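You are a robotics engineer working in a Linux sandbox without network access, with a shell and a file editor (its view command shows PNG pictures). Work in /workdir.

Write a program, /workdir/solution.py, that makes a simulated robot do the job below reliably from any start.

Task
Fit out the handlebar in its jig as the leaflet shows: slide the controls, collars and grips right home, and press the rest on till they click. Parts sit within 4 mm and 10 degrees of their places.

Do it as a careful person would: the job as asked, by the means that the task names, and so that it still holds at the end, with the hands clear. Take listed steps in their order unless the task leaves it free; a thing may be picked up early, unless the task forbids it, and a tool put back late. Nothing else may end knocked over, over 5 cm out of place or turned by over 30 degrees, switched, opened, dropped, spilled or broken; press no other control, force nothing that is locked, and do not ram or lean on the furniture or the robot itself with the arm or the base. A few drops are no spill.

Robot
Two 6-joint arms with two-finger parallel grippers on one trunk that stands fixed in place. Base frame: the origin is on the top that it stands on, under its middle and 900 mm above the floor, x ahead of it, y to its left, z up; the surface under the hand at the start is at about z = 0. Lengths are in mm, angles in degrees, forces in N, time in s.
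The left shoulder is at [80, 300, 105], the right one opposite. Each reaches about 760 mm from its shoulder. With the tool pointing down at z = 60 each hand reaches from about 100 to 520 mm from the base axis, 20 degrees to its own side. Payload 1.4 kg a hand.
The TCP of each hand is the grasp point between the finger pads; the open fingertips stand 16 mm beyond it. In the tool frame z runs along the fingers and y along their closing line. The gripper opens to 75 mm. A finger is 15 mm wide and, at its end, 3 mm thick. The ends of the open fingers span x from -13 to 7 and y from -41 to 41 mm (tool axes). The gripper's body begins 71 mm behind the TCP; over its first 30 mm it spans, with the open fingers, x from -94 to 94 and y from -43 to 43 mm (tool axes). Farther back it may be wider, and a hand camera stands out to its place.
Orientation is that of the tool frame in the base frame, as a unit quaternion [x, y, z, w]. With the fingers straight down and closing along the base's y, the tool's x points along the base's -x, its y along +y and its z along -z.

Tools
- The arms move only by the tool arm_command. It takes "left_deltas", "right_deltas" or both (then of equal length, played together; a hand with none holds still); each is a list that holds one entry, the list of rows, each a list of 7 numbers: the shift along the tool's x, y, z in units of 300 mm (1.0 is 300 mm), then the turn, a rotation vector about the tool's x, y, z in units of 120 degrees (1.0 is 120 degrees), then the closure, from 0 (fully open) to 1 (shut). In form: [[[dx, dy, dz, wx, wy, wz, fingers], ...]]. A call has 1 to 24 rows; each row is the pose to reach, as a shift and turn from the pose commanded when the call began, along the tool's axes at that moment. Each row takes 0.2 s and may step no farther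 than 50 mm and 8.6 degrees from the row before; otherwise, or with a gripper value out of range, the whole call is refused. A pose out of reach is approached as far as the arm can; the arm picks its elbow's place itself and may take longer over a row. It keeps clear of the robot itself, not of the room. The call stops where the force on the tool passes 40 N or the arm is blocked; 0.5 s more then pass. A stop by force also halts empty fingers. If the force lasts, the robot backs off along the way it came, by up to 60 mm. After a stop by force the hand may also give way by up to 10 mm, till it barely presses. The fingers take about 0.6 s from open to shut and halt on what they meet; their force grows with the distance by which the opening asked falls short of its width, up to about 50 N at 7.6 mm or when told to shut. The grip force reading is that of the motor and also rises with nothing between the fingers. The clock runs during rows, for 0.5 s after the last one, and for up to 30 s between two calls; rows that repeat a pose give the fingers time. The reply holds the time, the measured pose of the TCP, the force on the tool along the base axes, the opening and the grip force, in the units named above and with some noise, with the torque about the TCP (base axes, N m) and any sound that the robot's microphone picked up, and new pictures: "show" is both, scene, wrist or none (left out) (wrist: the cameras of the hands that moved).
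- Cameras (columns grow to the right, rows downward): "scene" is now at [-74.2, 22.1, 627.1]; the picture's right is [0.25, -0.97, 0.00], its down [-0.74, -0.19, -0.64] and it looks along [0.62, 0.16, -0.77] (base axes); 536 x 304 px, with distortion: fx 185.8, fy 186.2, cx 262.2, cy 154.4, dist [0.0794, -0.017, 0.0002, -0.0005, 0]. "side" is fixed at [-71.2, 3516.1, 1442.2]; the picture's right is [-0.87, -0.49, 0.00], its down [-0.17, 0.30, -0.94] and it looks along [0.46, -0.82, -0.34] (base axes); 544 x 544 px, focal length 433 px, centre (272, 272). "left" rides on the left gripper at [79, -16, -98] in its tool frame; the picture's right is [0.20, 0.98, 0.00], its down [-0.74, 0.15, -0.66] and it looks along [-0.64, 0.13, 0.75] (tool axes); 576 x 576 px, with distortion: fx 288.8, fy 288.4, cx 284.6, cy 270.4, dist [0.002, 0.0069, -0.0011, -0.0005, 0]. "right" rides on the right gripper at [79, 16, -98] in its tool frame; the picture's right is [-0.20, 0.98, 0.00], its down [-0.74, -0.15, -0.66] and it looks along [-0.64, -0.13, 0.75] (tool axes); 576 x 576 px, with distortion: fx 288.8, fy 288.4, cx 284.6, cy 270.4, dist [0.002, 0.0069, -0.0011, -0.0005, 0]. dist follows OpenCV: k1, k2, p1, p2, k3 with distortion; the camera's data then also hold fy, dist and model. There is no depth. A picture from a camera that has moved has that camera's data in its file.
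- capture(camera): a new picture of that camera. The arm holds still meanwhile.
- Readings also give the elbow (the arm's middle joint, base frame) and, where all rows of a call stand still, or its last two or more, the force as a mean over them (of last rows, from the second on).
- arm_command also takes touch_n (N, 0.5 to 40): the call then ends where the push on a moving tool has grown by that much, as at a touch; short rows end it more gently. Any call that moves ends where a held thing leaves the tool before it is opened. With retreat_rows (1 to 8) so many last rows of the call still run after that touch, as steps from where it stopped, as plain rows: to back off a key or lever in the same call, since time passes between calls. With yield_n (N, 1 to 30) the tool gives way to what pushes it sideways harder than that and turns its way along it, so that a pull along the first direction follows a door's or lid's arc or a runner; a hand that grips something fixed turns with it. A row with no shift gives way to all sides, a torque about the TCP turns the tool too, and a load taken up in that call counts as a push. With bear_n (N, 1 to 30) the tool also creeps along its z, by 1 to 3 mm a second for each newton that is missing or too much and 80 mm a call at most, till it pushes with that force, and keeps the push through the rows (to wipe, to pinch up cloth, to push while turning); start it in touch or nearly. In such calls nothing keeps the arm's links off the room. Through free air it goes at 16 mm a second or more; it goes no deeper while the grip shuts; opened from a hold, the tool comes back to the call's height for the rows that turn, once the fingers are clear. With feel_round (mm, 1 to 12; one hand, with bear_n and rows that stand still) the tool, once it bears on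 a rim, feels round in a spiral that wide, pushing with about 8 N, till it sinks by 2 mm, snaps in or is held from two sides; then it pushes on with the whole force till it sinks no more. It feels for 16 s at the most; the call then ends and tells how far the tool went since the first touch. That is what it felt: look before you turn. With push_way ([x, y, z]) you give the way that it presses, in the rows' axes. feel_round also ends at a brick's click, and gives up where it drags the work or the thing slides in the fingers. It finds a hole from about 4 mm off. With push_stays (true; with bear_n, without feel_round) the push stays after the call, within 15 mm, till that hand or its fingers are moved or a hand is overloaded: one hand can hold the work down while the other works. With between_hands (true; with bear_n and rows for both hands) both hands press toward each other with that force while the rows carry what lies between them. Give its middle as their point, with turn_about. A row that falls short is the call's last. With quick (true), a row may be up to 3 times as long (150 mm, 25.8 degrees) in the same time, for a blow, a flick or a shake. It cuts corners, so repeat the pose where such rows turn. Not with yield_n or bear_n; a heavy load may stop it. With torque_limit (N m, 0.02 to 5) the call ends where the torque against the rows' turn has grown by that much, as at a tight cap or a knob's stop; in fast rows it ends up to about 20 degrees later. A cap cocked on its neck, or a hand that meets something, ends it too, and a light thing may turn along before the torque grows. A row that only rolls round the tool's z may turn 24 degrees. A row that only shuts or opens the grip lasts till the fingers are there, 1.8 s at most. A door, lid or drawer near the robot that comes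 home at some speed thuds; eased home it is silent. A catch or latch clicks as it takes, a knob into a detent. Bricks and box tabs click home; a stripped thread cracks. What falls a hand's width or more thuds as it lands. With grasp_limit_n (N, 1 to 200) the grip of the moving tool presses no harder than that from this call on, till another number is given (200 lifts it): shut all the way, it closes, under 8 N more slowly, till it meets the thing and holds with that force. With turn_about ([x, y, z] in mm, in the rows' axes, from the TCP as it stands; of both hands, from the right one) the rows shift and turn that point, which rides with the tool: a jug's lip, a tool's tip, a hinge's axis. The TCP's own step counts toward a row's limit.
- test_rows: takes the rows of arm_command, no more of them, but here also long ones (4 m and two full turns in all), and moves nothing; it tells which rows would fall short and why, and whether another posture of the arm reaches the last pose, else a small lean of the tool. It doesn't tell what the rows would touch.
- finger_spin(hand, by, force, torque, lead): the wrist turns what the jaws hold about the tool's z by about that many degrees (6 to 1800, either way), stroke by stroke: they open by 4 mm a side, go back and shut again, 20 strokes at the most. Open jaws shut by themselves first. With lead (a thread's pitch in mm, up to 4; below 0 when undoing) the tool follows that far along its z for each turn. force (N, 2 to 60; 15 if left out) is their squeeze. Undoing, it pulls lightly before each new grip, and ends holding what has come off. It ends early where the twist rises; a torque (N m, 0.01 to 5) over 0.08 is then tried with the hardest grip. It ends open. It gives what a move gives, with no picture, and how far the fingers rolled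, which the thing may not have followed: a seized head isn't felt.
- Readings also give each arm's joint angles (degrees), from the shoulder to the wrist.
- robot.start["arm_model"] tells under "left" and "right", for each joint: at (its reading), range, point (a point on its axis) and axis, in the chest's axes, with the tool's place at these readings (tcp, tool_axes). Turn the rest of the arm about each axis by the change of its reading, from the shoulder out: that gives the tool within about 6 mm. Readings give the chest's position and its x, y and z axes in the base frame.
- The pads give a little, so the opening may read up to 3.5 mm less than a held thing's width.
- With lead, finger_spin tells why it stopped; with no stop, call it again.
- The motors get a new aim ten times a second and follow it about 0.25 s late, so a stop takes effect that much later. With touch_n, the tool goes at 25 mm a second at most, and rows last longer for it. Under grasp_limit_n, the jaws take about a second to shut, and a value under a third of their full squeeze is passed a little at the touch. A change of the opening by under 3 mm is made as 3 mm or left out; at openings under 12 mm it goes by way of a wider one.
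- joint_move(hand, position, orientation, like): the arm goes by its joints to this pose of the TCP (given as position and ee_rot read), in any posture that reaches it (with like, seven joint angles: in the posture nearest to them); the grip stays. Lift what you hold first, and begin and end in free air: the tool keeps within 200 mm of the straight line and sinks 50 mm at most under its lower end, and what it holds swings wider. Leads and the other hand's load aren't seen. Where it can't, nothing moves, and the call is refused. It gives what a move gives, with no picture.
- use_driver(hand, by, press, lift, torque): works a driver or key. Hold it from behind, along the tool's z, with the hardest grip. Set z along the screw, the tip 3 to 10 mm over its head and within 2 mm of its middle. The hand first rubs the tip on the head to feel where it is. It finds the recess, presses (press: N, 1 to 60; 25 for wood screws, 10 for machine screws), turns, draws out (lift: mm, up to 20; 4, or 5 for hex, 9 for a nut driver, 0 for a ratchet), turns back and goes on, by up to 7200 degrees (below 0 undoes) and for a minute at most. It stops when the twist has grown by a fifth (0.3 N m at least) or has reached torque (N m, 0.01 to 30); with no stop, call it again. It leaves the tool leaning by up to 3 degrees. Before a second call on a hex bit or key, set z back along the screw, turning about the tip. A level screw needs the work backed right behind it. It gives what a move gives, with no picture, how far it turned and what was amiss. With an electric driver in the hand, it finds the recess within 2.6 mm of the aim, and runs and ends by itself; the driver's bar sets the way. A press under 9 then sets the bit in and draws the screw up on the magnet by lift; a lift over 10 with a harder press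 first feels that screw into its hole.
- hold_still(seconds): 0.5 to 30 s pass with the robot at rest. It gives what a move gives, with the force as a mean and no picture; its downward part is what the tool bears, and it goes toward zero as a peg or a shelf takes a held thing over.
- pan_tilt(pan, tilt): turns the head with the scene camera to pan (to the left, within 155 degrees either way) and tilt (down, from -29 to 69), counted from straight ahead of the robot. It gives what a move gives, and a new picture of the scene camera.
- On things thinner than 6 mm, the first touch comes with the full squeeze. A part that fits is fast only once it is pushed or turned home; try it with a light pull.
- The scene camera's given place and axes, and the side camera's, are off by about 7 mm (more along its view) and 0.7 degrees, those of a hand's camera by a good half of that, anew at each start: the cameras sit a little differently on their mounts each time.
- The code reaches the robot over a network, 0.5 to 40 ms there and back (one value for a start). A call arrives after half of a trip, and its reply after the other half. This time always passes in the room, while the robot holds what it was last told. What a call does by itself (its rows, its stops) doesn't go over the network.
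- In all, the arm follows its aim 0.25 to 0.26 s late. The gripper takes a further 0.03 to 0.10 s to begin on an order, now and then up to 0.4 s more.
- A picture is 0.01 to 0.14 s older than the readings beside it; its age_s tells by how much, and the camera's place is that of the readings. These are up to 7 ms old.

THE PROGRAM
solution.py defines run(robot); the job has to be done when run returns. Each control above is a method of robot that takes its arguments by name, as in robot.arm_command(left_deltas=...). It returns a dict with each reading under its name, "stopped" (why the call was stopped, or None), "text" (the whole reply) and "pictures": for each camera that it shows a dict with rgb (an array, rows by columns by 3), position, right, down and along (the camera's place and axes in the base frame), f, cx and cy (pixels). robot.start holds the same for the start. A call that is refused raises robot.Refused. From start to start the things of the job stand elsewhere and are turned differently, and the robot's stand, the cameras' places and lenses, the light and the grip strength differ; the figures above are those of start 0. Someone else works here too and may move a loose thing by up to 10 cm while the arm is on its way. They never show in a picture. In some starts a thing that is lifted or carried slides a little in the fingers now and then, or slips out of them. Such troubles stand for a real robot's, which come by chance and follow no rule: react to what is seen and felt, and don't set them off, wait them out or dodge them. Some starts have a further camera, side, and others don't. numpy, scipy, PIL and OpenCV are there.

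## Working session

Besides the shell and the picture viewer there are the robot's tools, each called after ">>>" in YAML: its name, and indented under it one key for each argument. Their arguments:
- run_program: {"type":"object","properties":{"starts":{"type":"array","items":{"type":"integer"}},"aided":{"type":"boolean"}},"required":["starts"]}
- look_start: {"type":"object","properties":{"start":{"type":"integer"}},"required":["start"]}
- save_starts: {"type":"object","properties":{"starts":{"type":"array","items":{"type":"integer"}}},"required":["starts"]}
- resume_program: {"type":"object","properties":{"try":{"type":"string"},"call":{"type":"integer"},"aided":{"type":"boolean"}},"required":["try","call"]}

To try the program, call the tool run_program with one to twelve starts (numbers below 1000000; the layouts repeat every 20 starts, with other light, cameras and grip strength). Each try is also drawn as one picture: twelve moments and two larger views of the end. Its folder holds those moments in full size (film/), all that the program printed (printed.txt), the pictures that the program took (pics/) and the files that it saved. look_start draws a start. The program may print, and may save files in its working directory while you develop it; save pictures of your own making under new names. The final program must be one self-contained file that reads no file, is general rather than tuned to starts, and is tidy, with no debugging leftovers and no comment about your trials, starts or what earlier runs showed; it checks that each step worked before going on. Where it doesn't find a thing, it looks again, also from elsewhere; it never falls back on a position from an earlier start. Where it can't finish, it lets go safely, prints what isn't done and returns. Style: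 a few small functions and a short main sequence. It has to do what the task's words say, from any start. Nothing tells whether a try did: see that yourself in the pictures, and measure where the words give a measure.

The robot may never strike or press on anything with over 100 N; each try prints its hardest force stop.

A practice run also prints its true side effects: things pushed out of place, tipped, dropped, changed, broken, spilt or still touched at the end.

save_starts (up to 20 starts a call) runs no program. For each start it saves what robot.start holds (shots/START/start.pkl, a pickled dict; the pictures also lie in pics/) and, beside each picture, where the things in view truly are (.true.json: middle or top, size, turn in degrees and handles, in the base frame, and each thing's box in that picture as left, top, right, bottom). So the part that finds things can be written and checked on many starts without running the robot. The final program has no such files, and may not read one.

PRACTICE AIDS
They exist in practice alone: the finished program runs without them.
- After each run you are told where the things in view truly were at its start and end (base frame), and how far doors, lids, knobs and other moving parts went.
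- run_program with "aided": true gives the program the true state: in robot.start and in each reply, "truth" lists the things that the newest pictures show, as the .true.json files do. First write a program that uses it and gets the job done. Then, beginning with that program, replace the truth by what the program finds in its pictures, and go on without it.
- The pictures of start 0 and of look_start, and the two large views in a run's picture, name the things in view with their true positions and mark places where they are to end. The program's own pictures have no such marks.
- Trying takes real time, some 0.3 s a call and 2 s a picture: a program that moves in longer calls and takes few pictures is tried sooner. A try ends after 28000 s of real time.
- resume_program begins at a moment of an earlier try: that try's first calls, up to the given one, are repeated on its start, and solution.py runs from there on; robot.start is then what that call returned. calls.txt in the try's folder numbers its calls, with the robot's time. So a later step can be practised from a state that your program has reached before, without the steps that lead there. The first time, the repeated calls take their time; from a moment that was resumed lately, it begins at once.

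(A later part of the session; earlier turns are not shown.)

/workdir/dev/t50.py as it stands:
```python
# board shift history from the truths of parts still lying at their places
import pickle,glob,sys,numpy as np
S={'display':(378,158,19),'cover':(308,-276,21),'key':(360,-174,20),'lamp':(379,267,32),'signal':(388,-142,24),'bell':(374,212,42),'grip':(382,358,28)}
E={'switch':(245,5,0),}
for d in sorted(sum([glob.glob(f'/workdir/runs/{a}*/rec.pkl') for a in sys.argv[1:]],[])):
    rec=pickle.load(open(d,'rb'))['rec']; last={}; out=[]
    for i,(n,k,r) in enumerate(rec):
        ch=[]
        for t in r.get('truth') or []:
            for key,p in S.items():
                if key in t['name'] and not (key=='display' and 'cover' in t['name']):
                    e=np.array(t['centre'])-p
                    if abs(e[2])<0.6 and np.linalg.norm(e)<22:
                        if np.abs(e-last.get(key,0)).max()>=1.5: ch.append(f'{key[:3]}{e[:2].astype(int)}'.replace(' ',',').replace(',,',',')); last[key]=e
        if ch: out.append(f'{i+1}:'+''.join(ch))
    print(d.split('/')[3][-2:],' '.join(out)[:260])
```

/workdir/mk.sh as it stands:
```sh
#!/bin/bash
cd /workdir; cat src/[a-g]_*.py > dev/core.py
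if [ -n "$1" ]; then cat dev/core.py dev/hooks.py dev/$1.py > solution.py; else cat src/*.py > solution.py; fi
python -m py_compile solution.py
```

```bash
cd /workdir; for s in 32 34 39 40 44 45 46 47 48 49 50 51; do echo "== $s"; grep -E "(seen|held|UNSEEN) brake" runs/017_start$s/log.txt | head -5 | sed 's/brake lever //; s/rel \[[^]]*\]//' | cut -c1-150; done; python dev/t50.py 017 2>&1 | cut -c1-200
```

```text
== 32
[133] seen q j56 66  tcp [10.7  7.9 39.4] f [-0.2 -0.4  1.5] op 73.9 true-est [ 1.6  0.7 -0.5] yaw -90.0 tilt 1
[135] seen q 72  tcp [13.   8.2  9.3] f [0.7 0.2 1.9] op 73.9 true-est [ 0.8  0.4 -0.5] yaw -90.0 tilt 1
[138] held q j61 52 69  tcp [13.4  7.1  9.7] f [ 0.2 -0.7 -2.2] op 58.8 true-est [ 0.4  0.9 -0.4] yaw -89.0 tilt 1
[140] held q j58 66 64  tcp [13.6  7.3  9.6] f [ 0.7 -0.5  0.8] op 58.8 true-est [0.7 0.3 3.6] yaw -89.0 tilt 4
[142] held q j64 66 66  tcp [13.7  7.1  9.6] f [-0.2  1.3  1. ] op 58.8 true-est [0.1 0.3 1.8] yaw -88.0 tilt 2
== 34
[119] seen q j71 73  tcp [ 6.3  8.3 39.2] f [-0.1 -0.7  1.4] op 74.4 true-est [-0.4 -0.4 -0.1] yaw -89.0 tilt 5
[122] seen q 73  tcp [15.   9.4  9.9] f [ 0.6 -1.   0.9] op 74.4 true-est [ 0.9 -0.5 -0.1] yaw -89.0 tilt 5
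[124] seen q 73  tcp [13.9  9.8  8.8] f [ 2.8  2.2 -0.3] op 74.4 true-est [ 0.9  0.8 -0.2] yaw -89.0 tilt 5
[126] seen q 71  tcp [13.8  8.8  9.3] f [-0.4  0.  -0.7] op 74.4 true-est [ 0.4  0.6 -0.4] yaw -89.0 tilt 5
[129] held q j69 72 74  tcp [12.9  7.  10.1] f [ 0.4 -0.1 -2.5] op 58.3 true-est [-2.4  0.2 -0.7] yaw -87.0 tilt 6
== 39
[117] seen q j60 65  tcp [ 6.4  8.9 40.4] f [ 0.5 -0.6  1. ] op 74.5 true-est [ 0.2 -1.  -0.2] yaw -89.0 tilt 6
[120] seen q 65  tcp [14.4  8.7  9.3] f [-0.4 -0.5  1.4] op 74.5 true-est [ 1.  -1.  -0.4] yaw -89.0 tilt 6
[123] held q j60 66 67  tcp [13.3  8.1  9.7] f [-0.4 -0.6 -2.9] op 58.9 true-est [-1.8  0.9  0. ] yaw -87.0 tilt 7
[125] held q j57 66 67  tcp [13.2  7.8  9.7] f [ 0.5 -1.3 -0.1] op 58.9 true-est [-1.3  0.5  1.7] yaw -88.0 tilt 2
[127] held q j52 65 68  tcp [13.5  7.5  9.8] f [2.6 1.6 0.1] op 58.9 true-est [-0.5  1.4  1.4] yaw -88.0 tilt 2
== 40
[109] seen q j67 74  tcp [ 6.2  9.4 40.8] f [0.  0.4 0.7] op 73.9 true-est [ 0.3  0.8 -0. ] yaw -89.0 tilt 5
[112] seen q 66  tcp [15.6  8.7 10.9] f [0.2 0.  1.1] op 73.9 true-est [0.9 0.9 0. ] yaw -89.0 tilt 5
[114] seen q 69  tcp [14.5  8.2  9.1] f [2.5 1.5 0.7] op 73.9 true-est [ 1.   1.2 -0.4] yaw -89.0 tilt 5
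[117] held q j70 69 70  tcp [13.6  7.6  9.2] f [ 0.9  0.  -2.6] op 59.0 true-est [-1.  -0.6  0.3] yaw -88.0 tilt 6
[119] held q j67 70 70  tcp [13.6  7.5  9.4] f [0.9 0.3 1.1] op 59.0 true-est [-0.5 -0.3  1.5] yaw -88.0 tilt 2
== 44
[115] seen q j72 71  tcp [ 5.3  7.2 38.8] f [-0.3 -1.2  0.9] op 74.4 true-est [ 0.1 -1.2 -0. ] yaw -89.0 tilt 5
[118] seen q 67  tcp [14.2  8.3 10.3] f [0.  0.1 1.6] op 74.4 true-est [ 0.5  0.6 -0.3] yaw -89.0 tilt 5
[121] held q j70 74 73  tcp [13.2  7.4 10.6] f [-0.4 -0.8 -3. ] op 58.6 true-est [-1.9 -0.5 -0.3] yaw -88.0 tilt 7
[123] held q j66 74 72  tcp [13.2  7.2 10.6] f [ 1.7 -0.5  0.5] op 58.6 true-est [-0.2 -0.6  1.2] yaw -89.0 tilt 1
[125] held q j65 75 75  tcp [13.4  7.1 10.7] f [2.2 2.  1.3] op 58.6 true-est [0.3 0.7 1.7] yaw -89.0 tilt 2
== 45
[113] seen q j57 66  tcp [11.2  6.5 38.8] f [-1.1 -1.6  1.7] op 74.5 true-est [ 1.7  0.3 -0.5] yaw -90.0 tilt 1
[116] seen q 68  tcp [11.8  7.3  9.7] f [0.1 0.6 1.8] op 74.5 true-est [ 2.3 -0.  -0.8] yaw -90.0 tilt 1
[119] held q j55 69 69  tcp [13.5  6.4  9.7] f [ 0.3 -0.3 -3.2] op 58.5 true-est [ 1.9 -0.2 -0.2] yaw -88.0 tilt 0
[121] held q j57 67 70  tcp [13.6  6.2  9.8] f [ 1.2 -1.6  0.7] op 58.5 true-est [ 1.7 -0.   0.2] yaw -89.0 tilt 1
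[123] held q j55 68 69  tcp [13.7  6.   9.8] f [2.  2.2 0.3] op 58.5 true-est [ 2.  -0.2  0.7] yaw -89.0 tilt 2
== 46
[124] seen q j78 72  tcp [ 6.3 11.7 40.5] f [0.5 0.7 1.8] op 74.5 true-est [0.2 1.7 0.5] yaw -89.0 tilt 5
[127] seen q 65  tcp [14.8  8.5  9.2] f [-0.2  0.5  1.8] op 74.5 true-est [0.6 1.5 0.1] yaw -89.0 tilt 5
[129] seen q 65  tcp [13.6  8.1  8.8] f [-2.3  0.2 -0.3] op 74.5 true-est [ 0.8  1.6 -0.2] yaw -89.0 tilt 5
[132] held q j63 65 67  tcp [13.4  6.8  9.5] f [ 0.   0.5 -3.2] op 58.8 true-est [-3.   3.3  0.1] yaw -87.0 tilt 6
[134] held q j56 69 68  tcp [13.4  6.6  9.5] f [-0.9 -0.4 -0.2] op 58.8 true-est [-2.   1.4  2.1] yaw -89.0 tilt 3
== 47
[120] seen q j72 66  tcp [ 5.6  9.8 39.8] f [ 0.1 -0.2  1. ] op 74.4 true-est [-0.4 -0.1  0.7] yaw -89.0 tilt 6
[123] seen q 69  tcp [12.8  9.4  9.3] f [-0.5 -0.1  1.9] op 74.4 true-est [0.3 1.8 0.7] yaw -89.0 tilt 6
[126] held q j75 70 69  tcp [13.2  8.5  9.7] f [-0.6 -0.7 -3.2] op 58.8 true-est [-0.9  0.4  0.9] yaw -88.0 tilt 6
== 48
[117] seen q j65 72  tcp [ 6.   8.7 41. ] f [-0.4 -0.5  0.8] op 74.1 true-est [ 0.1 -0.8  0.1] yaw -89.0 tilt 5
[120] seen q 70  tcp [15.6  9.5  9.9] f [-1.3  0.3  0.1] op 74.1 true-est [-0.3  1.1 -0.1] yaw -89.0 tilt 5
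[122] seen q 72  tcp [13.8  7.4  9.8] f [1.  0.8 1.1] op 74.1 true-est [0.3 0.6 0.1] yaw -89.0 tilt 5
[125] held q j64 72 74  tcp [13.5  7.   9.8] f [ 0.4 -0.7 -2.6] op 58.9 true-est [-2.1  0.7  0.1] yaw -89.0 tilt 5
[127] held q j54 73 74  tcp [13.5  6.9 10. ] f [ 0.8 -1.3  0.9] op 58.9 true-est [-1.1 -0.3  0.7] yaw -88.0 tilt 2
== 49
[132] UNSEEN q j65 43  tcp [13.4  9.  42.2] f [-0.8 -0.5  1. ] op 74.5 true-est [ 2.5  0.4 -0.1] yaw -90.0 tilt 1
[156] seen q j69 63  tcp [13.8  6.5 40.9] f [0.9 0.1 2.1] op 74.5 true-est [ 2.5 -1.  -0.7] yaw -90.0 tilt 1
[158] seen q 69  tcp [12.9  9.   9.4] f [ 0.7 -0.7  0.9] op 74.5 true-est [ 2.6 -1.3 -0.7] yaw -90.0 tilt 1
[161] held q j60 64 65  tcp [13.5  7.7  9.8] f [ 0.1  0.3 -2. ] op 58.5 true-est [-1.6 -0.9 -0.4] yaw -87.0 tilt 1
[163] held q j52 63 64  tcp [13.3  7.6  9.9] f [0.9 0.8 0.5] op 58.5 true-est [-0.5 -1.6 -0.2] yaw -88.0 tilt 1
== 50
[111] UNSEEN q j63 26  tcp [15.  12.  40.8] f [-3.4  0.9 -1.4] op 74.5 true-est [-68.7 105.9   0.9] yaw -89.0 tilt 5
[135] seen q j63 64  tcp [10.   9.3 40.8] f [-0.6  1.5  1.7] op 74.5 true-est [0.3 0.4 0.4] yaw -89.0 tilt 5
[137] seen q 71  tcp [13.9  8.6  9.3] f [-0.4  1.3  1.2] op 74.5 true-est [0.8 1.2 0.6] yaw -89.0 tilt 5
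[140] held q j64 65 67  tcp [13.3  7.7  9.8] f [ 0.2 -0.1 -2.1] op 58.8 true-est [-2.4  0.5 -0.1] yaw -87.0 tilt 6
[142] held q j59 69 68  tcp [13.3  7.2  9.8] f [ 1.1 -1.1  1.4] op 58.8 true-est [-1.5 -0.1  2. ] yaw -87.0 tilt 2
== 51
[116] seen q j58 73  tcp [ 5.2 10.  37.9] f [ 0.3 -0.5  1.2] op 74.5 true-est [-0.2 -0.1 -0.1] yaw -89.0 tilt 6
[119] seen q 67  tcp [14.3  9.3  9. ] f [-0.2  0.4  1.1] op 74.5 true-est [0.2 1.6 0.2] yaw -89.0 tilt 6
[122] held q j68 62 64  tcp [13.1  8.2  9.7] f [-0.9  0.  -2.3] op 58.6 true-est [-1.2  0.5 -0.5] yaw -88.0 tilt 7
[124] held q j60 66 71  tcp [13.1  7.9  9.8] f [1.4 0.1 0.4] op 58.6 true-est [-0.1  0.3  1.5] yaw -88.0 tilt 2
[126] held q j56 67 69  tcp [13.3  7.6  9.8] f [2.  1.8 1. ] op 58.6 true-est [-0.3  0.6  0.6] yaw -88.0 tilt 2
32 
34 297:dis[-2,-1]cov[-4,0]key[-4,0]lam[-2,-1]sig[-5,-1]
39 368:cov[2,0] 425:dis[,2,-1] 497:key[,2,-1]
40 
44 
45 348:dis[3,0]
46 
47 
48 
49 
50 355:dis[-2,-4]cov[,0,-4]key[-1,-4]lam[-4,-4]sig[-1,-4] 450:lam[,-8,-14] 451:dis[,-9,-14]cov[-13,-14]key[-12,-14]sig[-12,-14] 528:cov[-13,-12] 564:key[-12,-12] 578:dis[,-9,-12] 579:lam[,-8,-12]sig[-
51 288:cov[-2,0]key[-2,0]sig[-3,0]
```

```bash
cd /workdir; cat dev/smoke.py | head -30; export OMP_NUM_THREADS=1 OPENBLAS_NUM_THREADS=1; ./mk.sh full; timeout 200 python dev/smoke.py 2>&1 | tail -5
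```

```text
# runs solution.py against a fake robot that replays start readings: catches hook errors only
import pickle,os,sys,numpy as np
os.chdir('/tmp')
g={'__name__':'sol'}; exec(open('/workdir/solution.py').read(),g)
st=pickle.load(open('/workdir/shots/0/start.pkl','rb'))
class R:
    start=st
    class Refused(Exception): pass
    def arm_command(s,**k): return dict(st,stopped=None,text='time: 1\nfoo')
    def joint_move(s,**k): return dict(st,stopped=None,text='time: 1\nfoo')
g['run'](R()); print(open('/tmp/log.txt').read()[-1500:] if os.path.exists('/tmp/log.txt') else '')
[12] TEXT joint foo F [-0.6, 0.4, 0.7] [-0.5, -0.1, -0.5]
[12] SETBACK in park the hand met something on its way
[12] PRINT Not fitted: light switch, bell, throttle, brake lever, right collar, left collar, right grip, left grip, right end cap, left end cap, display, cover, key, lamp, right signal, left signal
[12] END cpu 0.34962278299999994 time 0.0
```

>>> run_program:
  starts: [46,47,50,39,64,65,66,67,68,69,70,71]
  aided: true

```text
start 46: the program ran to its end; ended at 1170 s after 555 calls; force stops 0; side effects: none; picture: runs/020_start46/film.png
truly, at the start (base frame, mm): brass bell middle [374.0, 212.0, 42.0], turned -90.0 degrees; hand brake lever middle [309.0, 340.0, 33.0], turned -90.0 degrees; light switch middle [381.0, 102.0, 35.0], turned -90.0 degrees; thumb throttle middle [310.0, -200.0, 33.0], turned -90.0 degrees; grip collar middle [240.0, 308.0, 28.0], turned 162.0 degrees; ribbed grip middle [382.0, 358.0, 28.0], turned 180.0 degrees; grip collar middle [240.0, -204.0, 28.0], turned -5.0 degrees; ribbed grip middle [382.0, -254.0, 28.0], turned -180.0 degrees; bar end cap middle [240.0, 356.0, 28.0], turned 174.0 degrees; bar end cap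 middle [240.0, -252.0, 28.0], turned 174.0 degrees; speed display middle [378.0, 158.0, 19.0], turned -90.0 degrees; display cover middle [308.0, -276.0, 21.0], turned -90.0 degrees; power key middle [360.0, -174.0, 20.0], turned -90.0 degrees; front lamp middle [379.0, 267.0, 32.0], turned -90.0 degrees; turn signal middle [336.0, -142.0, 24.0], turned -90.0 degrees; turn signal middle [388.0, -142.0, 24.0], turned -90.0 degrees
truly, at the end (base frame, mm): brass bell middle [246.0, 135.0, 98.0], turned -89.0 degrees; hand brake lever middle [265.0, 202.0, 87.0], turned -89.0 degrees; light switch middle [246.0, 5.0, 90.0], turned -89.0 degrees; thumb throttle middle [241.0, -13.0, 89.0], turned -89.0 degrees; grip collar middle [249.0, 168.0, 93.0], turned 1.0 degrees; ribbed grip middle [248.0, 223.0, 93.0], turned 1.0 degrees; grip collar middle [251.0, -27.0, 93.0], turned 1.0 degrees; ribbed grip middle [252.0, -82.0, 93.0], turned 1.0 degrees; bar end cap middle [247.0, 280.0, 94.0], turned 180.0 degrees; bar end cap middle [253.0, -139.0, 94.0], turned 0.0 degrees; speed display middle [256.0, 70.0, 113.0], turned -89.0 degrees; display cover middle [256.0, 70.0, 115.0], turned -89.0 degrees; power key middle [210.0, 70.0, 114.0], turned -89.0 degrees; front lamp middle [317.0, 71.0, 110.0], turned -90.0 degrees; turn signal middle [317.0, 29.0, 102.0], turned -89.0 degrees; turn signal middle [316.0, 113.0, 102.0], turned -89.0 degrees
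All parts are fitted.

start 47: the program ran to its end; ended at 1140 s after 539 calls; force stops 0; side effects: none; picture: runs/020_start47/film.png
truly, at the start (base frame, mm): brass bell middle [374.0, 212.0, 42.0], turned -90.0 degrees; hand brake lever middle [309.0, 340.0, 33.0], turned -90.0 degrees; light switch middle [381.0, 102.0, 35.0], turned -90.0 degrees; thumb throttle middle [310.0, -200.0, 33.0], turned -90.0 degrees; grip collar middle [240.0, 308.0, 28.0], turned 162.0 degrees; ribbed grip middle [382.0, 358.0, 28.0], turned 180.0 degrees; ribbed grip middle [382.0, -254.0, 28.0], turned -180.0 degrees; bar end cap middle [240.0, 356.0, 28.0], turned 174.0 degrees; speed display middle [378.0, 158.0, 19.0], turned -90.0 degrees; display cover middle [308.0, -276.0, 21.0], turned -90.0 degrees; power key middle [360.0, -174.0, 20.0], turned -90.0 degrees; front lamp middle [379.0, 267.0, 32.0], turned -90.0 degrees; turn signal middle [336.0, -142.0, 24.0], turned -90.0 degrees; turn signal middle [388.0, -142.0, 24.0], turned -90.0 degrees; crimp press sliding table middle [540.0, -360.0, 38.0], slid to 120.0 (shut 0.0, open 120.0); wheel hub bearing middle [320.0, -470.0, 41.0], slid to 0.0 (shut 0.0, open 7.0)
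truly, at the end (base frame, mm): brass bell middle [245.0, 135.0, 98.0], turned -89.0 degrees; hand brake lever middle [265.0, 202.0, 87.0], turned -88.0 degrees; grip collar middle [249.0, 168.0, 93.0], turned 2.0 degrees; ribbed grip middle [248.0, 223.0, 93.0], turned 1.0 degrees; ribbed grip middle [252.0, -82.0, 93.0], turned 1.0 degrees; bar end cap middle [247.0, 279.0, 94.0], turned -180.0 degrees; bar end cap middle [253.0, -139.0, 94.0], turned 0.0 degrees; display cover middle [256.0, 70.0, 115.0], turned -89.0 degrees; front lamp middle [318.0, 71.0, 110.0], turned -89.0 degrees; turn signal middle [316.0, 113.0, 102.0], turned -90.0 degrees; wheel hub bearing middle [320.0, -470.0, 41.0], slid to 0.0 (shut 0.0, open 7.0); wheel hub middle [320.0, -470.0, 19.0], turned 0.0 degrees; wheel hub middle [260.0, -560.0, 19.0], turned 0.0 degrees; bare handlebar middle [265.0, 70.0, 68.0], turned -89.0 degrees; crimp press sliding table middle [540.0, -360.0, 38.0], slid to 120.0 (shut 0.0, open 120.0); handlebar kit board middle [304.0, 52.0, 31.0], turned -90.0 degrees
truly, parts that move: crimp press sliding table slides from 0 (shut) to 120 (open) mm: 120 at the start, 120 to 120 on the way, 120 at the end; wheel hub bearing slides from 0 (shut) to 7 (open) mm: 0 at the start, 0 to 0 on the way, 0 at the end; pack charger mode dial turns from 0 (shut) to 120 (open) degrees: 0 at the start, 0 to 0 on the way, 0 at the end; programmer pin clamp turns from 0 (shut) to 100 (open) degrees: 100 at the start, 100 to 100 on the way, 100 at the end; service bench left top drawer slides from 0 (shut) to 368 (open) mm: 0 at the start, 0 to 0 on the way, 0 at the end; pack charger start button slides from 0 (shut) to 3 (open) mm: -0 at the start, -0 to -0 on the way,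 -0 at the end; bearing press sliding table slides from 0 (shut) to 120 (open) mm: 120 at the start, 120 to 120 on the way, 120 at the end; programmer start button slides from 0 (shut) to 3 (open) mm: -0 at the start, -0 to -0 on the way, -0 at the end
All parts are fitted.

start 50: the program ran to its end; ended at 1454 s after 685 calls; force stops 1, the hardest at 41 N; side effects: none; picture: runs/020_start50/film.png
truly, at the start (base frame, mm): brass bell middle [374.0, 212.0, 42.0], turned -90.0 degrees; hand brake lever middle [309.0, 340.0, 33.0], turned -90.0 degrees; light switch middle [381.0, 102.0, 35.0], turned -90.0 degrees; thumb throttle middle [310.0, -200.0, 33.0], turned -90.0 degrees; grip collar middle [240.0, 308.0, 28.0], turned 162.0 degrees; ribbed grip middle [382.0, 358.0, 28.0], turned 180.0 degrees; grip collar middle [240.0, -204.0, 28.0], turned -5.0 degrees; ribbed grip middle [382.0, -254.0, 28.0], turned -180.0 degrees; bar end cap middle [240.0, 356.0, 28.0], turned 174.0 degrees; bar end cap middle [240.0, -252.0, 28.0], turned 174.0 degrees; speed display middle [378.0, 158.0, 19.0], turned -90.0 degrees; display cover middle [308.0, -276.0, 21.0], turned -90.0 degrees; power key middle [360.0, -174.0, 20.0], turned -90.0 degrees; front lamp middle [379.0, 267.0, 32.0], turned -90.0 degrees; turn signal middle [336.0, -142.0, 24.0], turned -90.0 degrees; turn signal middle [388.0, -142.0, 24.0], turned -90.0 degrees
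truly, at the end (base frame, mm): brass bell middle [245.0, 135.0, 98.0], turned -89.0 degrees; hand brake lever middle [265.0, 201.0, 87.0], turned -89.0 degrees; light switch middle [246.0, 5.0, 90.0], turned -89.0 degrees; thumb throttle middle [241.0, -13.0, 89.0], turned -89.0 degrees; grip collar middle [249.0, 167.0, 93.0], turned 1.0 degrees; ribbed grip middle [248.0, 222.0, 93.0], turned 1.0 degrees; grip collar middle [251.0, -27.0, 93.0], turned 1.0 degrees; ribbed grip middle [252.0, -82.0, 93.0], turned 1.0 degrees; bar end cap middle [247.0, 279.0, 94.0], turned 5.0 degrees; bar end cap middle [253.0, -140.0, 94.0], turned 1.0 degrees; speed display middle [256.0, 70.0, 113.0], turned -89.0 degrees; display cover middle [256.0, 70.0, 115.0], turned -89.0 degrees; power key middle [210.0, 69.0, 114.0], turned -76.0 degrees; front lamp middle [317.0, 71.0, 110.0], turned -90.0 degrees; turn signal middle [318.0, 29.0, 102.0], turned -90.0 degrees; turn signal middle [316.0, 113.0, 102.0], turned -90.0 degrees
All parts are fitted.

start 39: the program ran to its end; ended at 958 s after 438 calls; force stops 0; side effects: handlebar grip l is still touched; picture: runs/020_start39/film.png
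truly, at the start (base frame, mm): brass bell middle [374.0, 212.0, 42.0], turned -90.0 degrees; hand brake lever middle [309.0, 340.0, 33.0], turned -90.0 degrees; light switch middle [381.0, 102.0, 35.0], turned -90.0 degrees; thumb throttle middle [310.0, -200.0, 33.0], turned -90.0 degrees; grip collar middle [240.0, 308.0, 28.0], turned 162.0 degrees; ribbed grip middle [382.0, 358.0, 28.0], turned 180.0 degrees; grip collar middle [240.0, -204.0, 28.0], turned -5.0 degrees; ribbed grip middle [382.0, -254.0, 28.0], turned -180.0 degrees; bar end cap middle [240.0, 356.0, 28.0], turned 174.0 degrees; bar end cap middle [240.0, -252.0, 28.0], turned 174.0 degrees; speed display middle [378.0, 158.0, 19.0], turned -90.0 degrees; display cover middle [308.0, -276.0, 21.0], turned -90.0 degrees; power key middle [360.0, -174.0, 20.0], turned -90.0 degrees; front lamp middle [379.0, 267.0, 32.0], turned -90.0 degrees; turn signal middle [336.0, -142.0, 24.0], turned -90.0 degrees; turn signal middle [388.0, -142.0, 24.0], turned -90.0 degrees
truly, at the end (base frame, mm): brass bell middle [209.0, 78.0, 101.0], turned -85.0 degrees; hand brake lever middle [224.0, 146.0, 91.0], turned -85.0 degrees; light switch middle [221.0, -51.0, 90.0], turned -84.0 degrees; thumb throttle middle [217.0, -70.0, 88.0], turned -84.0 degrees; grip collar middle [209.0, 112.0, 97.0], turned -8.0 degrees; ribbed grip middle [200.0, 208.0, 100.0], turned -8.0 degrees; grip collar middle [228.0, -83.0, 93.0], turned 24.0 degrees; ribbed grip middle [234.0, -137.0, 91.0], turned 24.0 degrees; bar end cap middle [180.0, 298.0, 28.0], turned -180.0 degrees; bar end cap middle [239.0, -306.0, 28.0], turned -175.0 degrees; speed display middle [268.0, 87.0, 19.0], turned -76.0 degrees;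 display cover middle [309.0, -324.0, 21.0], turned -84.0 degrees; power key middle [351.0, -217.0, 20.0], turned -84.0 degrees; front lamp middle [327.0, 223.0, 32.0], turned -84.0 degrees; turn signal middle [324.0, -188.0, 24.0], turned -84.0 degrees; turn signal middle [376.0, -183.0, 24.0], turned -84.0 degrees
Giving up: the left grip could not be fitted.
Not fitted: left grip, right end cap, left end cap, display, cover, key, lamp, right signal, left signal

start 64: the program ran to its end; ended at 1314 s after 617 calls; force stops 0; side effects: none; picture: runs/020_start64/film.png
truly, at the start (base frame, mm): brass bell middle [374.0, 212.0, 42.0], turned -90.0 degrees; hand brake lever middle [309.0, 340.0, 33.0], turned -90.0 degrees; light switch middle [381.0, 102.0, 35.0], turned -90.0 degrees; thumb throttle middle [310.0, -200.0, 33.0], turned -90.0 degrees; grip collar middle [240.0, 308.0, 28.0], turned 162.0 degrees; ribbed grip middle [382.0, 358.0, 28.0], turned 180.0 degrees; grip collar middle [240.0, -204.0, 28.0], turned -5.0 degrees; ribbed grip middle [382.0, -254.0, 28.0], turned -180.0 degrees; bar end cap middle [240.0, 356.0, 28.0], turned 174.0 degrees; bar end cap middle [240.0, -252.0, 28.0], turned 174.0 degrees; speed display middle [378.0, 158.0, 19.0], turned -90.0 degrees; display cover middle [308.0, -276.0, 21.0], turned -90.0 degrees; power key middle [360.0, -174.0, 20.0], turned -90.0 degrees; front lamp middle [379.0, 267.0, 32.0], turned -90.0 degrees; turn signal middle [336.0, -142.0, 24.0], turned -90.0 degrees; turn signal middle [388.0, -142.0, 24.0], turned -90.0 degrees
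truly, at the end (base frame, mm): brass bell middle [246.0, 136.0, 98.0], turned -89.0 degrees; hand brake lever middle [266.0, 202.0, 87.0], turned -89.0 degrees; light switch middle [246.0, 5.0, 90.0], turned -89.0 degrees; thumb throttle middle [241.0, -13.0, 89.0], turned -89.0 degrees; grip collar middle [249.0, 168.0, 93.0], turned 1.0 degrees; ribbed grip middle [248.0, 223.0, 93.0], turned 1.0 degrees; grip collar middle [252.0, -26.0, 93.0], turned 1.0 degrees; ribbed grip middle [252.0, -81.0, 93.0], turned 1.0 degrees; bar end cap middle [248.0, 280.0, 94.0], turned -180.0 degrees; bar end cap middle [253.0, -139.0, 94.0], turned 0.0 degrees; speed display middle [256.0, 71.0, 113.0], turned -89.0 degrees; display cover middle [256.0, 71.0, 115.0], turned -89.0 degrees; power key middle [210.0, 70.0, 114.0], turned -89.0 degrees; front lamp middle [317.0, 78.0, 108.0], turned -88.0 degrees; turn signal middle [317.0, 113.0, 102.0], turned -90.0 degrees; turn signal middle [318.0, 29.0, 102.0], turned -90.0 degrees
All parts are fitted.

start 65: the program ran to its end; ended at 1192 s after 562 calls; force stops 0; side effects: none; picture: runs/020_start65/film.png
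truly, at the start (base frame, mm): brass bell middle [374.0, 212.0, 42.0], turned -90.0 degrees; hand brake lever middle [309.0, 340.0, 33.0], turned -90.0 degrees; light switch middle [381.0, 102.0, 35.0], turned -90.0 degrees; thumb throttle middle [310.0, -200.0, 33.0], turned -90.0 degrees; grip collar middle [240.0, 308.0, 28.0], turned 162.0 degrees; ribbed grip middle [382.0, 358.0, 28.0], turned 180.0 degrees; ribbed grip middle [382.0, -254.0, 28.0], turned -180.0 degrees; bar end cap middle [240.0, 356.0, 28.0], turned 174.0 degrees; speed display middle [378.0, 158.0, 19.0], turned -90.0 degrees; display cover middle [308.0, -276.0, 21.0], turned -90.0 degrees; power key middle [360.0, -174.0, 20.0], turned -90.0 degrees; front lamp middle [379.0, 267.0, 32.0], turned -90.0 degrees; turn signal middle [336.0, -142.0, 24.0], turned -90.0 degrees; turn signal middle [388.0, -142.0, 24.0], turned -90.0 degrees; crimp press sliding table middle [540.0, -360.0, 38.0], slid to 120.0 (shut 0.0, open 120.0); wheel hub bearing middle [320.0, -470.0, 41.0], slid to 0.0 (shut 0.0, open 7.0)
truly, at the end (base frame, mm): brass bell middle [245.0, 135.0, 98.0], turned -89.0 degrees; hand brake lever middle [266.0, 201.0, 87.0], turned -89.0 degrees; grip collar middle [249.0, 168.0, 93.0], turned 1.0 degrees; ribbed grip middle [248.0, 222.0, 93.0], turned 1.0 degrees; ribbed grip middle [252.0, -82.0, 93.0], turned 1.0 degrees; bar end cap middle [253.0, -139.0, 94.0], turned -178.0 degrees; display cover middle [256.0, 70.0, 115.0], turned -89.0 degrees; front lamp middle [318.0, 71.0, 110.0], turned -89.0 degrees; turn signal middle [318.0, 29.0, 102.0], turned -89.0 degrees; turn signal middle [316.0, 113.0, 102.0], turned -89.0 degrees; wheel hub bearing middle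 [320.0, -470.0, 41.0], slid to 0.0 (shut 0.0, open 7.0); wheel hub middle [320.0, -470.0, 19.0], turned 0.0 degrees; wheel hub bearing middle [260.0, -560.0, 41.0], slid to 0.0 (shut 0.0, open 7.0); wheel hub middle [260.0, -560.0, 19.0], turned 0.0 degrees; bare handlebar middle [265.0, 71.0, 68.0], turned -89.0 degrees; green t-shirt middle [63.0, -604.0, 34.0], its own corners (two of the hem, then the upper outer ends) [[71.0, -684.0, 2.0], [59.0, -612.0, 1.0], [161.0, -555.0, 1.0], [-13.0, -658.0, 1.0]], the middle of its top edge [87.0, -517.0, 8.0], 20% lying open
truly, parts that move: crimp press sliding table slides from 0 (shut) to 120 (open) mm: 120 at the start, 120 to 120 on the way, 120 at the end; wheel hub bearing slides from 0 (shut) to 7 (open) mm: 0 at the start, 0 to 0 on the way, 0 at the end; pack charger mode dial turns from 0 (shut) to 120 (open) degrees: 0 at the start, 0 to 0 on the way, 0 at the end; programmer pin clamp turns from 0 (shut) to 100 (open) degrees: 100 at the start, 100 to 100 on the way, 100 at the end; service bench left top drawer slides from 0 (shut) to 368 (open) mm: 0 at the start, 0 to 0 on the way, 0 at the end; pack charger start button slides from 0 (shut) to 3 (open) mm: -0 at the start, -0 to -0 on the way, -0 at the end; bearing press sliding table slides from 0 (shut) to 120 (open) mm: 120 at the start, 120 to 120 on the way, 120 at the end; programmer start button slides from 0 (shut) to 3 (open) mm: -0 at the start, -0 to -0 on the way, -0 at the end
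All parts are fitted.

start 66: the program ran to its end; ended at 1140 s after 557 calls; force stops 0; side effects: none; picture: runs/020_start66/film.png
truly, at the start (base frame, mm): brass bell middle [374.0, 212.0, 42.0], turned -90.0 degrees; hand brake lever middle [309.0, 340.0, 33.0], turned -90.0 degrees; light switch middle [381.0, 102.0, 35.0], turned -90.0 degrees; thumb throttle middle [310.0, -200.0, 33.0], turned -90.0 degrees; grip collar middle [240.0, 308.0, 28.0], turned 162.0 degrees; ribbed grip middle [382.0, 358.0, 28.0], turned 180.0 degrees; grip collar middle [240.0, -204.0, 28.0], turned -5.0 degrees; ribbed grip middle [382.0, -254.0, 28.0], turned -180.0 degrees; bar end cap middle [240.0, 356.0, 28.0], turned 174.0 degrees; bar end cap middle [240.0, -252.0, 28.0], turned 174.0 degrees; speed display middle [378.0, 158.0, 19.0], turned -90.0 degrees; display cover middle [308.0, -276.0, 21.0], turned -90.0 degrees; power key middle [360.0, -174.0, 20.0], turned -90.0 degrees; front lamp middle [379.0, 267.0, 32.0], turned -90.0 degrees; turn signal middle [336.0, -142.0, 24.0], turned -90.0 degrees; turn signal middle [388.0, -142.0, 24.0], turned -90.0 degrees
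truly, at the end (base frame, mm): brass bell middle [246.0, 135.0, 98.0], turned -89.0 degrees; hand brake lever middle [265.0, 202.0, 87.0], turned -88.0 degrees; light switch middle [246.0, 5.0, 90.0], turned -89.0 degrees; thumb throttle middle [241.0, -13.0, 89.0], turned -89.0 degrees; grip collar middle [249.0, 168.0, 93.0], turned 1.0 degrees; ribbed grip middle [248.0, 222.0, 93.0], turned 1.0 degrees; grip collar middle [251.0, -27.0, 93.0], turned 1.0 degrees; ribbed grip middle [252.0, -82.0, 93.0], turned 1.0 degrees; bar end cap middle [247.0, 280.0, 94.0], turned 172.0 degrees; bar end cap middle [253.0, -139.0, 94.0], turned -179.0 degrees; speed display middle [256.0, 70.0, 113.0], turned -89.0 degrees; display cover middle [256.0, 70.0, 115.0], turned -89.0 degrees; power key middle [210.0, 69.0, 114.0], turned -90.0 degrees; front lamp middle [318.0, 71.0, 110.0], turned -90.0 degrees; turn signal middle [316.0, 113.0, 102.0], turned -89.0 degrees; turn signal middle [318.0, 29.0, 102.0], turned -89.0 degrees
All parts are fitted.

start 67: the program ran to its end; ended at 2771 s after 1165 calls; force stops 1, the hardest at 40 N; side effects: none; picture: runs/020_start67/film.png
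truly, at the start (base frame, mm): brass bell middle [374.0, 212.0, 42.0], turned -90.0 degrees; hand brake lever middle [309.0, 340.0, 33.0], turned -90.0 degrees; light switch middle [381.0, 102.0, 35.0], turned -90.0 degrees; thumb throttle middle [310.0, -200.0, 33.0], turned -90.0 degrees; grip collar middle [240.0, 308.0, 28.0], turned 162.0 degrees; ribbed grip middle [382.0, 358.0, 28.0], turned 180.0 degrees; grip collar middle [240.0, -204.0, 28.0], turned -5.0 degrees; ribbed grip middle [382.0, -254.0, 28.0], turned -180.0 degrees; bar end cap middle [240.0, 356.0, 28.0], turned 174.0 degrees; bar end cap middle [240.0, -252.0, 28.0], turned 174.0 degrees; speed display middle [378.0, 158.0, 19.0], turned -90.0 degrees; display cover middle [308.0, -276.0, 21.0], turned -90.0 degrees; power key middle [360.0, -174.0, 20.0], turned -90.0 degrees; front lamp middle [379.0, 267.0, 32.0], turned -90.0 degrees; turn signal middle [336.0, -142.0, 24.0], turned -90.0 degrees; turn signal middle [388.0, -142.0, 24.0], turned -90.0 degrees
truly, at the end (base frame, mm): brass bell middle [245.0, 136.0, 98.0], turned -90.0 degrees; hand brake lever middle [267.0, 202.0, 86.0], turned -90.0 degrees; light switch middle [245.0, 6.0, 90.0], turned -90.0 degrees; thumb throttle middle [240.0, -12.0, 89.0], turned -90.0 degrees; grip collar middle [249.0, 168.0, 93.0], turned 0.0 degrees; ribbed grip middle [249.0, 223.0, 93.0], turned 0.0 degrees; grip collar middle [250.0, -26.0, 93.0], turned 0.0 degrees; ribbed grip middle [250.0, -81.0, 93.0], turned 0.0 degrees; bar end cap middle [249.0, 281.0, 94.0], turned 172.0 degrees; bar end cap middle [251.0, -138.0, 94.0], turned -179.0 degrees; speed display middle [256.0, 71.0, 113.0], turned -90.0 degrees; display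 cover middle [256.0, 71.0, 115.0], turned -90.0 degrees; power key middle [210.0, 71.0, 114.0], turned -83.0 degrees; front lamp middle [317.0, 71.0, 110.0], turned -91.0 degrees; turn signal middle [336.0, -141.0, 24.0], turned -90.0 degrees; turn signal middle [387.0, -143.0, 26.0], turned -86.0 degrees
Giving up: the right signal could not be fitted.
Not fitted: right signal, left signal

start 68: the program ran to its end; ended at 1176 s after 554 calls; force stops 0; side effects: none; picture: runs/020_start68/film.png
truly, at the start (base frame, mm): brass bell middle [374.0, 212.0, 42.0], turned -90.0 degrees; hand brake lever middle [309.0, 340.0, 33.0], turned -90.0 degrees; light switch middle [381.0, 102.0, 35.0], turned -90.0 degrees; thumb throttle middle [310.0, -200.0, 33.0], turned -90.0 degrees; grip collar middle [240.0, 308.0, 28.0], turned 162.0 degrees; ribbed grip middle [382.0, 358.0, 28.0], turned 180.0 degrees; ribbed grip middle [382.0, -254.0, 28.0], turned -180.0 degrees; bar end cap middle [240.0, 356.0, 28.0], turned 174.0 degrees; speed display middle [378.0, 158.0, 19.0], turned -90.0 degrees; display cover middle [308.0, -276.0, 21.0], turned -90.0 degrees; power key middle [360.0, -174.0, 20.0], turned -90.0 degrees; front lamp middle [379.0, 267.0, 32.0], turned -90.0 degrees; turn signal middle [336.0, -142.0, 24.0], turned -90.0 degrees; turn signal middle [388.0, -142.0, 24.0], turned -90.0 degrees; crimp press sliding table middle [540.0, -360.0, 38.0], slid to 120.0 (shut 0.0, open 120.0); wheel hub bearing middle [320.0, -470.0, 41.0], slid to 0.0 (shut 0.0, open 7.0)
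truly, at the end (base frame, mm): brass bell middle [246.0, 135.0, 98.0], turned -89.0 degrees; hand brake lever middle [265.0, 202.0, 87.0], turned -88.0 degrees; grip collar middle [249.0, 168.0, 93.0], turned -1.0 degrees; ribbed grip middle [248.0, 223.0, 93.0], turned 1.0 degrees; ribbed grip middle [252.0, -82.0, 93.0], turned 1.0 degrees; bar end cap middle [247.0, 280.0, 94.0], turned 7.0 degrees; bar end cap middle [253.0, -139.0, 94.0], turned 1.0 degrees; display cover middle [256.0, 70.0, 115.0], turned -89.0 degrees; front lamp middle [317.0, 71.0, 110.0], turned -90.0 degrees; turn signal middle [316.0, 113.0, 102.0], turned -89.0 degrees; wheel hub bearing middle [320.0, -470.0, 41.0], slid to 0.0 (shut 0.0, open 7.0); wheel hub middle [320.0, -470.0, 19.0], turned 0.0 degrees; wheel hub middle [260.0, -560.0, 19.0], turned 0.0 degrees; bare handlebar middle [265.0, 70.0, 68.0], turned -89.0 degrees; handlebar kit board middle [304.0, 52.0, 31.0], turned -90.0 degrees; green t-shirt middle [63.0, -604.0, 34.0], its own corners (two of the hem, then the upper outer ends) [[71.0, -684.0, 2.0], [59.0, -612.0, 1.0], [161.0, -555.0, 1.0], [-13.0, -658.0, 1.0]], the middle of its top edge [87.0, -517.0, 8.0], 20% lying open
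truly, parts that move: crimp press sliding table slides from 0 (shut) to 120 (open) mm: 120 at the start, 120 to 120 on the way, 120 at the end; wheel hub bearing slides from 0 (shut) to 7 (open) mm: 0 at the start, 0 to 0 on the way, 0 at the end; pack charger mode dial turns from 0 (shut) to 120 (open) degrees: 0 at the start, 0 to 0 on the way, 0 at the end; programmer pin clamp turns from 0 (shut) to 100 (open) degrees: 100 at the start, 100 to 100 on the way, 100 at the end; service bench left top drawer slides from 0 (shut) to 368 (open) mm: 0 at the start, 0 to 0 on the way, 0 at the end; pack charger start button slides from 0 (shut) to 3 (open) mm: -0 at the start, -0 to -0 on the way, -0 at the end; bearing press sliding table slides from 0 (shut) to 120 (open) mm: 120 at the start, 120 to 120 on the way, 120 at the end; programmer start button slides from 0 (shut) to 3 (open) mm: -0 at the start, -0 to -0 on the way, -0 at the end
All parts are fitted.

start 69: the program ran to its end; ended at 1170 s after 540 calls; force stops 0; side effects: none; picture: runs/020_start69/film.png
truly, at the start (base frame, mm): brass bell middle [374.0, 212.0, 42.0], turned -90.0 degrees; hand brake lever middle [309.0, 340.0, 33.0], turned -90.0 degrees; light switch middle [381.0, 102.0, 35.0], turned -90.0 degrees; thumb throttle middle [310.0, -200.0, 33.0], turned -90.0 degrees; grip collar middle [240.0, 308.0, 28.0], turned 162.0 degrees; ribbed grip middle [382.0, 358.0, 28.0], turned 180.0 degrees; grip collar middle [240.0, -204.0, 28.0], turned -5.0 degrees; ribbed grip middle [382.0, -254.0, 28.0], turned -180.0 degrees; bar end cap middle [240.0, 356.0, 28.0], turned 174.0 degrees; bar end cap middle [240.0, -252.0, 28.0], turned 174.0 degrees;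 speed display middle [378.0, 158.0, 19.0], turned -90.0 degrees; display cover middle [308.0, -276.0, 21.0], turned -90.0 degrees; power key middle [360.0, -174.0, 20.0], turned -90.0 degrees; front lamp middle [379.0, 267.0, 32.0], turned -90.0 degrees; turn signal middle [336.0, -142.0, 24.0], turned -90.0 degrees; turn signal middle [388.0, -142.0, 24.0], turned -90.0 degrees
truly, at the end (base frame, mm): brass bell middle [246.0, 135.0, 98.0], turned -89.0 degrees; hand brake lever middle [265.0, 201.0, 87.0], turned -89.0 degrees; light switch middle [246.0, 5.0, 90.0], turned -89.0 degrees; thumb throttle middle [241.0, -13.0, 89.0], turned -89.0 degrees; grip collar middle [249.0, 168.0, 93.0], turned 2.0 degrees; ribbed grip middle [248.0, 223.0, 93.0], turned 1.0 degrees; grip collar middle [251.0, -27.0, 93.0], turned 1.0 degrees; ribbed grip middle [252.0, -82.0, 93.0], turned 1.0 degrees; bar end cap middle [247.0, 280.0, 94.0], turned 180.0 degrees; bar end cap middle [253.0, -139.0, 94.0], turned 0.0 degrees; speed display middle [256.0, 70.0, 113.0], turned -89.0 degrees; display cover middle [256.0, 70.0, 115.0], turned -89.0 degrees; power key middle [210.0, 70.0, 114.0], turned -90.0 degrees; front lamp middle [318.0, 71.0, 110.0], turned -89.0 degrees; turn signal middle [318.0, 29.0, 102.0], turned -89.0 degrees; turn signal middle [316.0, 113.0, 102.0], turned -89.0 degrees
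All parts are fitted.

start 70: the program ran to its end; ended at 752 s after 393 calls; force stops 0; side effects: none; picture: runs/020_start70/film.png
truly, at the start (base frame, mm): brass bell middle [374.0, 212.0, 42.0], turned -90.0 degrees; hand brake lever middle [309.0, 340.0, 33.0], turned -90.0 degrees; light switch middle [381.0, 102.0, 35.0], turned -90.0 degrees; thumb throttle middle [310.0, -200.0, 33.0], turned -90.0 degrees; grip collar middle [240.0, 308.0, 28.0], turned 162.0 degrees; ribbed grip middle [382.0, 358.0, 28.0], turned 180.0 degrees; grip collar middle [240.0, -204.0, 28.0], turned -5.0 degrees; ribbed grip middle [382.0, -254.0, 28.0], turned -180.0 degrees; bar end cap middle [240.0, 356.0, 28.0], turned 174.0 degrees; bar end cap middle [240.0, -252.0, 28.0], turned 174.0 degrees; speed display middle [378.0, 158.0, 19.0], turned -90.0 degrees; display cover middle [308.0, -276.0, 21.0], turned -90.0 degrees; power key middle [360.0, -174.0, 20.0], turned -90.0 degrees; front lamp middle [379.0, 267.0, 32.0], turned -90.0 degrees; turn signal middle [336.0, -142.0, 24.0], turned -90.0 degrees; turn signal middle [388.0, -142.0, 24.0], turned -90.0 degrees
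truly, at the end (base frame, mm): brass bell middle [246.0, 135.0, 98.0], turned -90.0 degrees; hand brake lever middle [268.0, 201.0, 86.0], turned -90.0 degrees; light switch middle [245.0, 5.0, 90.0], turned -90.0 degrees; thumb throttle middle [240.0, -13.0, 89.0], turned -90.0 degrees; grip collar middle [250.0, 167.0, 93.0], turned 0.0 degrees; ribbed grip middle [250.0, 222.0, 93.0], turned 163.0 degrees; grip collar middle [250.0, -27.0, 93.0], turned 0.0 degrees; ribbed grip middle [250.0, -82.0, 93.0], turned 0.0 degrees; bar end cap middle [240.0, 356.0, 28.0], turned 179.0 degrees; bar end cap middle [240.0, -252.0, 28.0], turned 174.0 degrees; speed display middle [378.0, 158.0, 19.0], turned -90.0 degrees; display cover middle [308.0, -276.0, 21.0], turned -90.0 degrees; power key middle [360.0, -174.0, 20.0], turned -90.0 degrees; front lamp middle [379.0, 267.0, 32.0], turned -90.0 degrees; turn signal middle [336.0, -142.0, 24.0], turned -90.0 degrees; turn signal middle [388.0, -142.0, 24.0], turned -90.0 degrees
Giving up: the right end cap could not be fitted.
Not fitted: right end cap, left end cap, display, cover, key, lamp, right signal, left signal

start 71: the program ran to its end; ended at 1268 s after 599 calls; force stops 0; side effects: none; picture: runs/020_start71/film.png
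truly, at the start (base frame, mm): brass bell middle [374.0, 212.0, 42.0], turned -90.0 degrees; hand brake lever middle [309.0, 340.0, 33.0], turned -90.0 degrees; light switch middle [381.0, 102.0, 35.0], turned -90.0 degrees; thumb throttle middle [310.0, -200.0, 33.0], turned -90.0 degrees; grip collar middle [240.0, 308.0, 28.0], turned 162.0 degrees; ribbed grip middle [382.0, 358.0, 28.0], turned 180.0 degrees; grip collar middle [240.0, -204.0, 28.0], turned -5.0 degrees; ribbed grip middle [382.0, -254.0, 28.0], turned -180.0 degrees; bar end cap middle [240.0, 356.0, 28.0], turned 174.0 degrees; bar end cap middle [240.0, -252.0, 28.0], turned 174.0 degrees; speed display middle [378.0, 158.0, 19.0], turned -90.0 degrees; display cover middle [308.0, -276.0, 21.0], turned -90.0 degrees; power key middle [360.0, -174.0, 20.0], turned -90.0 degrees; front lamp middle [379.0, 267.0, 32.0], turned -90.0 degrees; turn signal middle [336.0, -142.0, 24.0], turned -90.0 degrees; turn signal middle [388.0, -142.0, 24.0], turned -90.0 degrees
truly, at the end (base frame, mm): brass bell middle [245.0, 135.0, 98.0], turned -89.0 degrees; hand brake lever middle [265.0, 202.0, 87.0], turned -88.0 degrees; light switch middle [246.0, 5.0, 90.0], turned -89.0 degrees; thumb throttle middle [241.0, -13.0, 89.0], turned -89.0 degrees; grip collar middle [249.0, 168.0, 93.0], turned 1.0 degrees; ribbed grip middle [248.0, 223.0, 93.0], turned 1.0 degrees; grip collar middle [251.0, -27.0, 93.0], turned 1.0 degrees; ribbed grip middle [252.0, -82.0, 93.0], turned 1.0 degrees; bar end cap middle [247.0, 280.0, 94.0], turned 2.0 degrees; bar end cap middle [253.0, -139.0, 94.0], turned -179.0 degrees; speed display middle [256.0, 70.0, 113.0], turned -89.0 degrees; display cover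 middle [256.0, 70.0, 115.0], turned -89.0 degrees; power key middle [210.0, 69.0, 114.0], turned -89.0 degrees; front lamp middle [318.0, 71.0, 110.0], turned -89.0 degrees; turn signal middle [316.0, 113.0, 102.0], turned -89.0 degrees; turn signal middle [318.0, 29.0, 102.0], turned -89.0 degrees
truly, parts that move: wheel hub bearing slides from 0 (shut) to 7 (open) mm: 0 at the start, 0 to 0 on the way, 0 at the end; crimp press sliding table slides from 0 (shut) to 120 (open) mm: 120 at the start, 120 to 120 on the way, 120 at the end
All parts are fitted.
```

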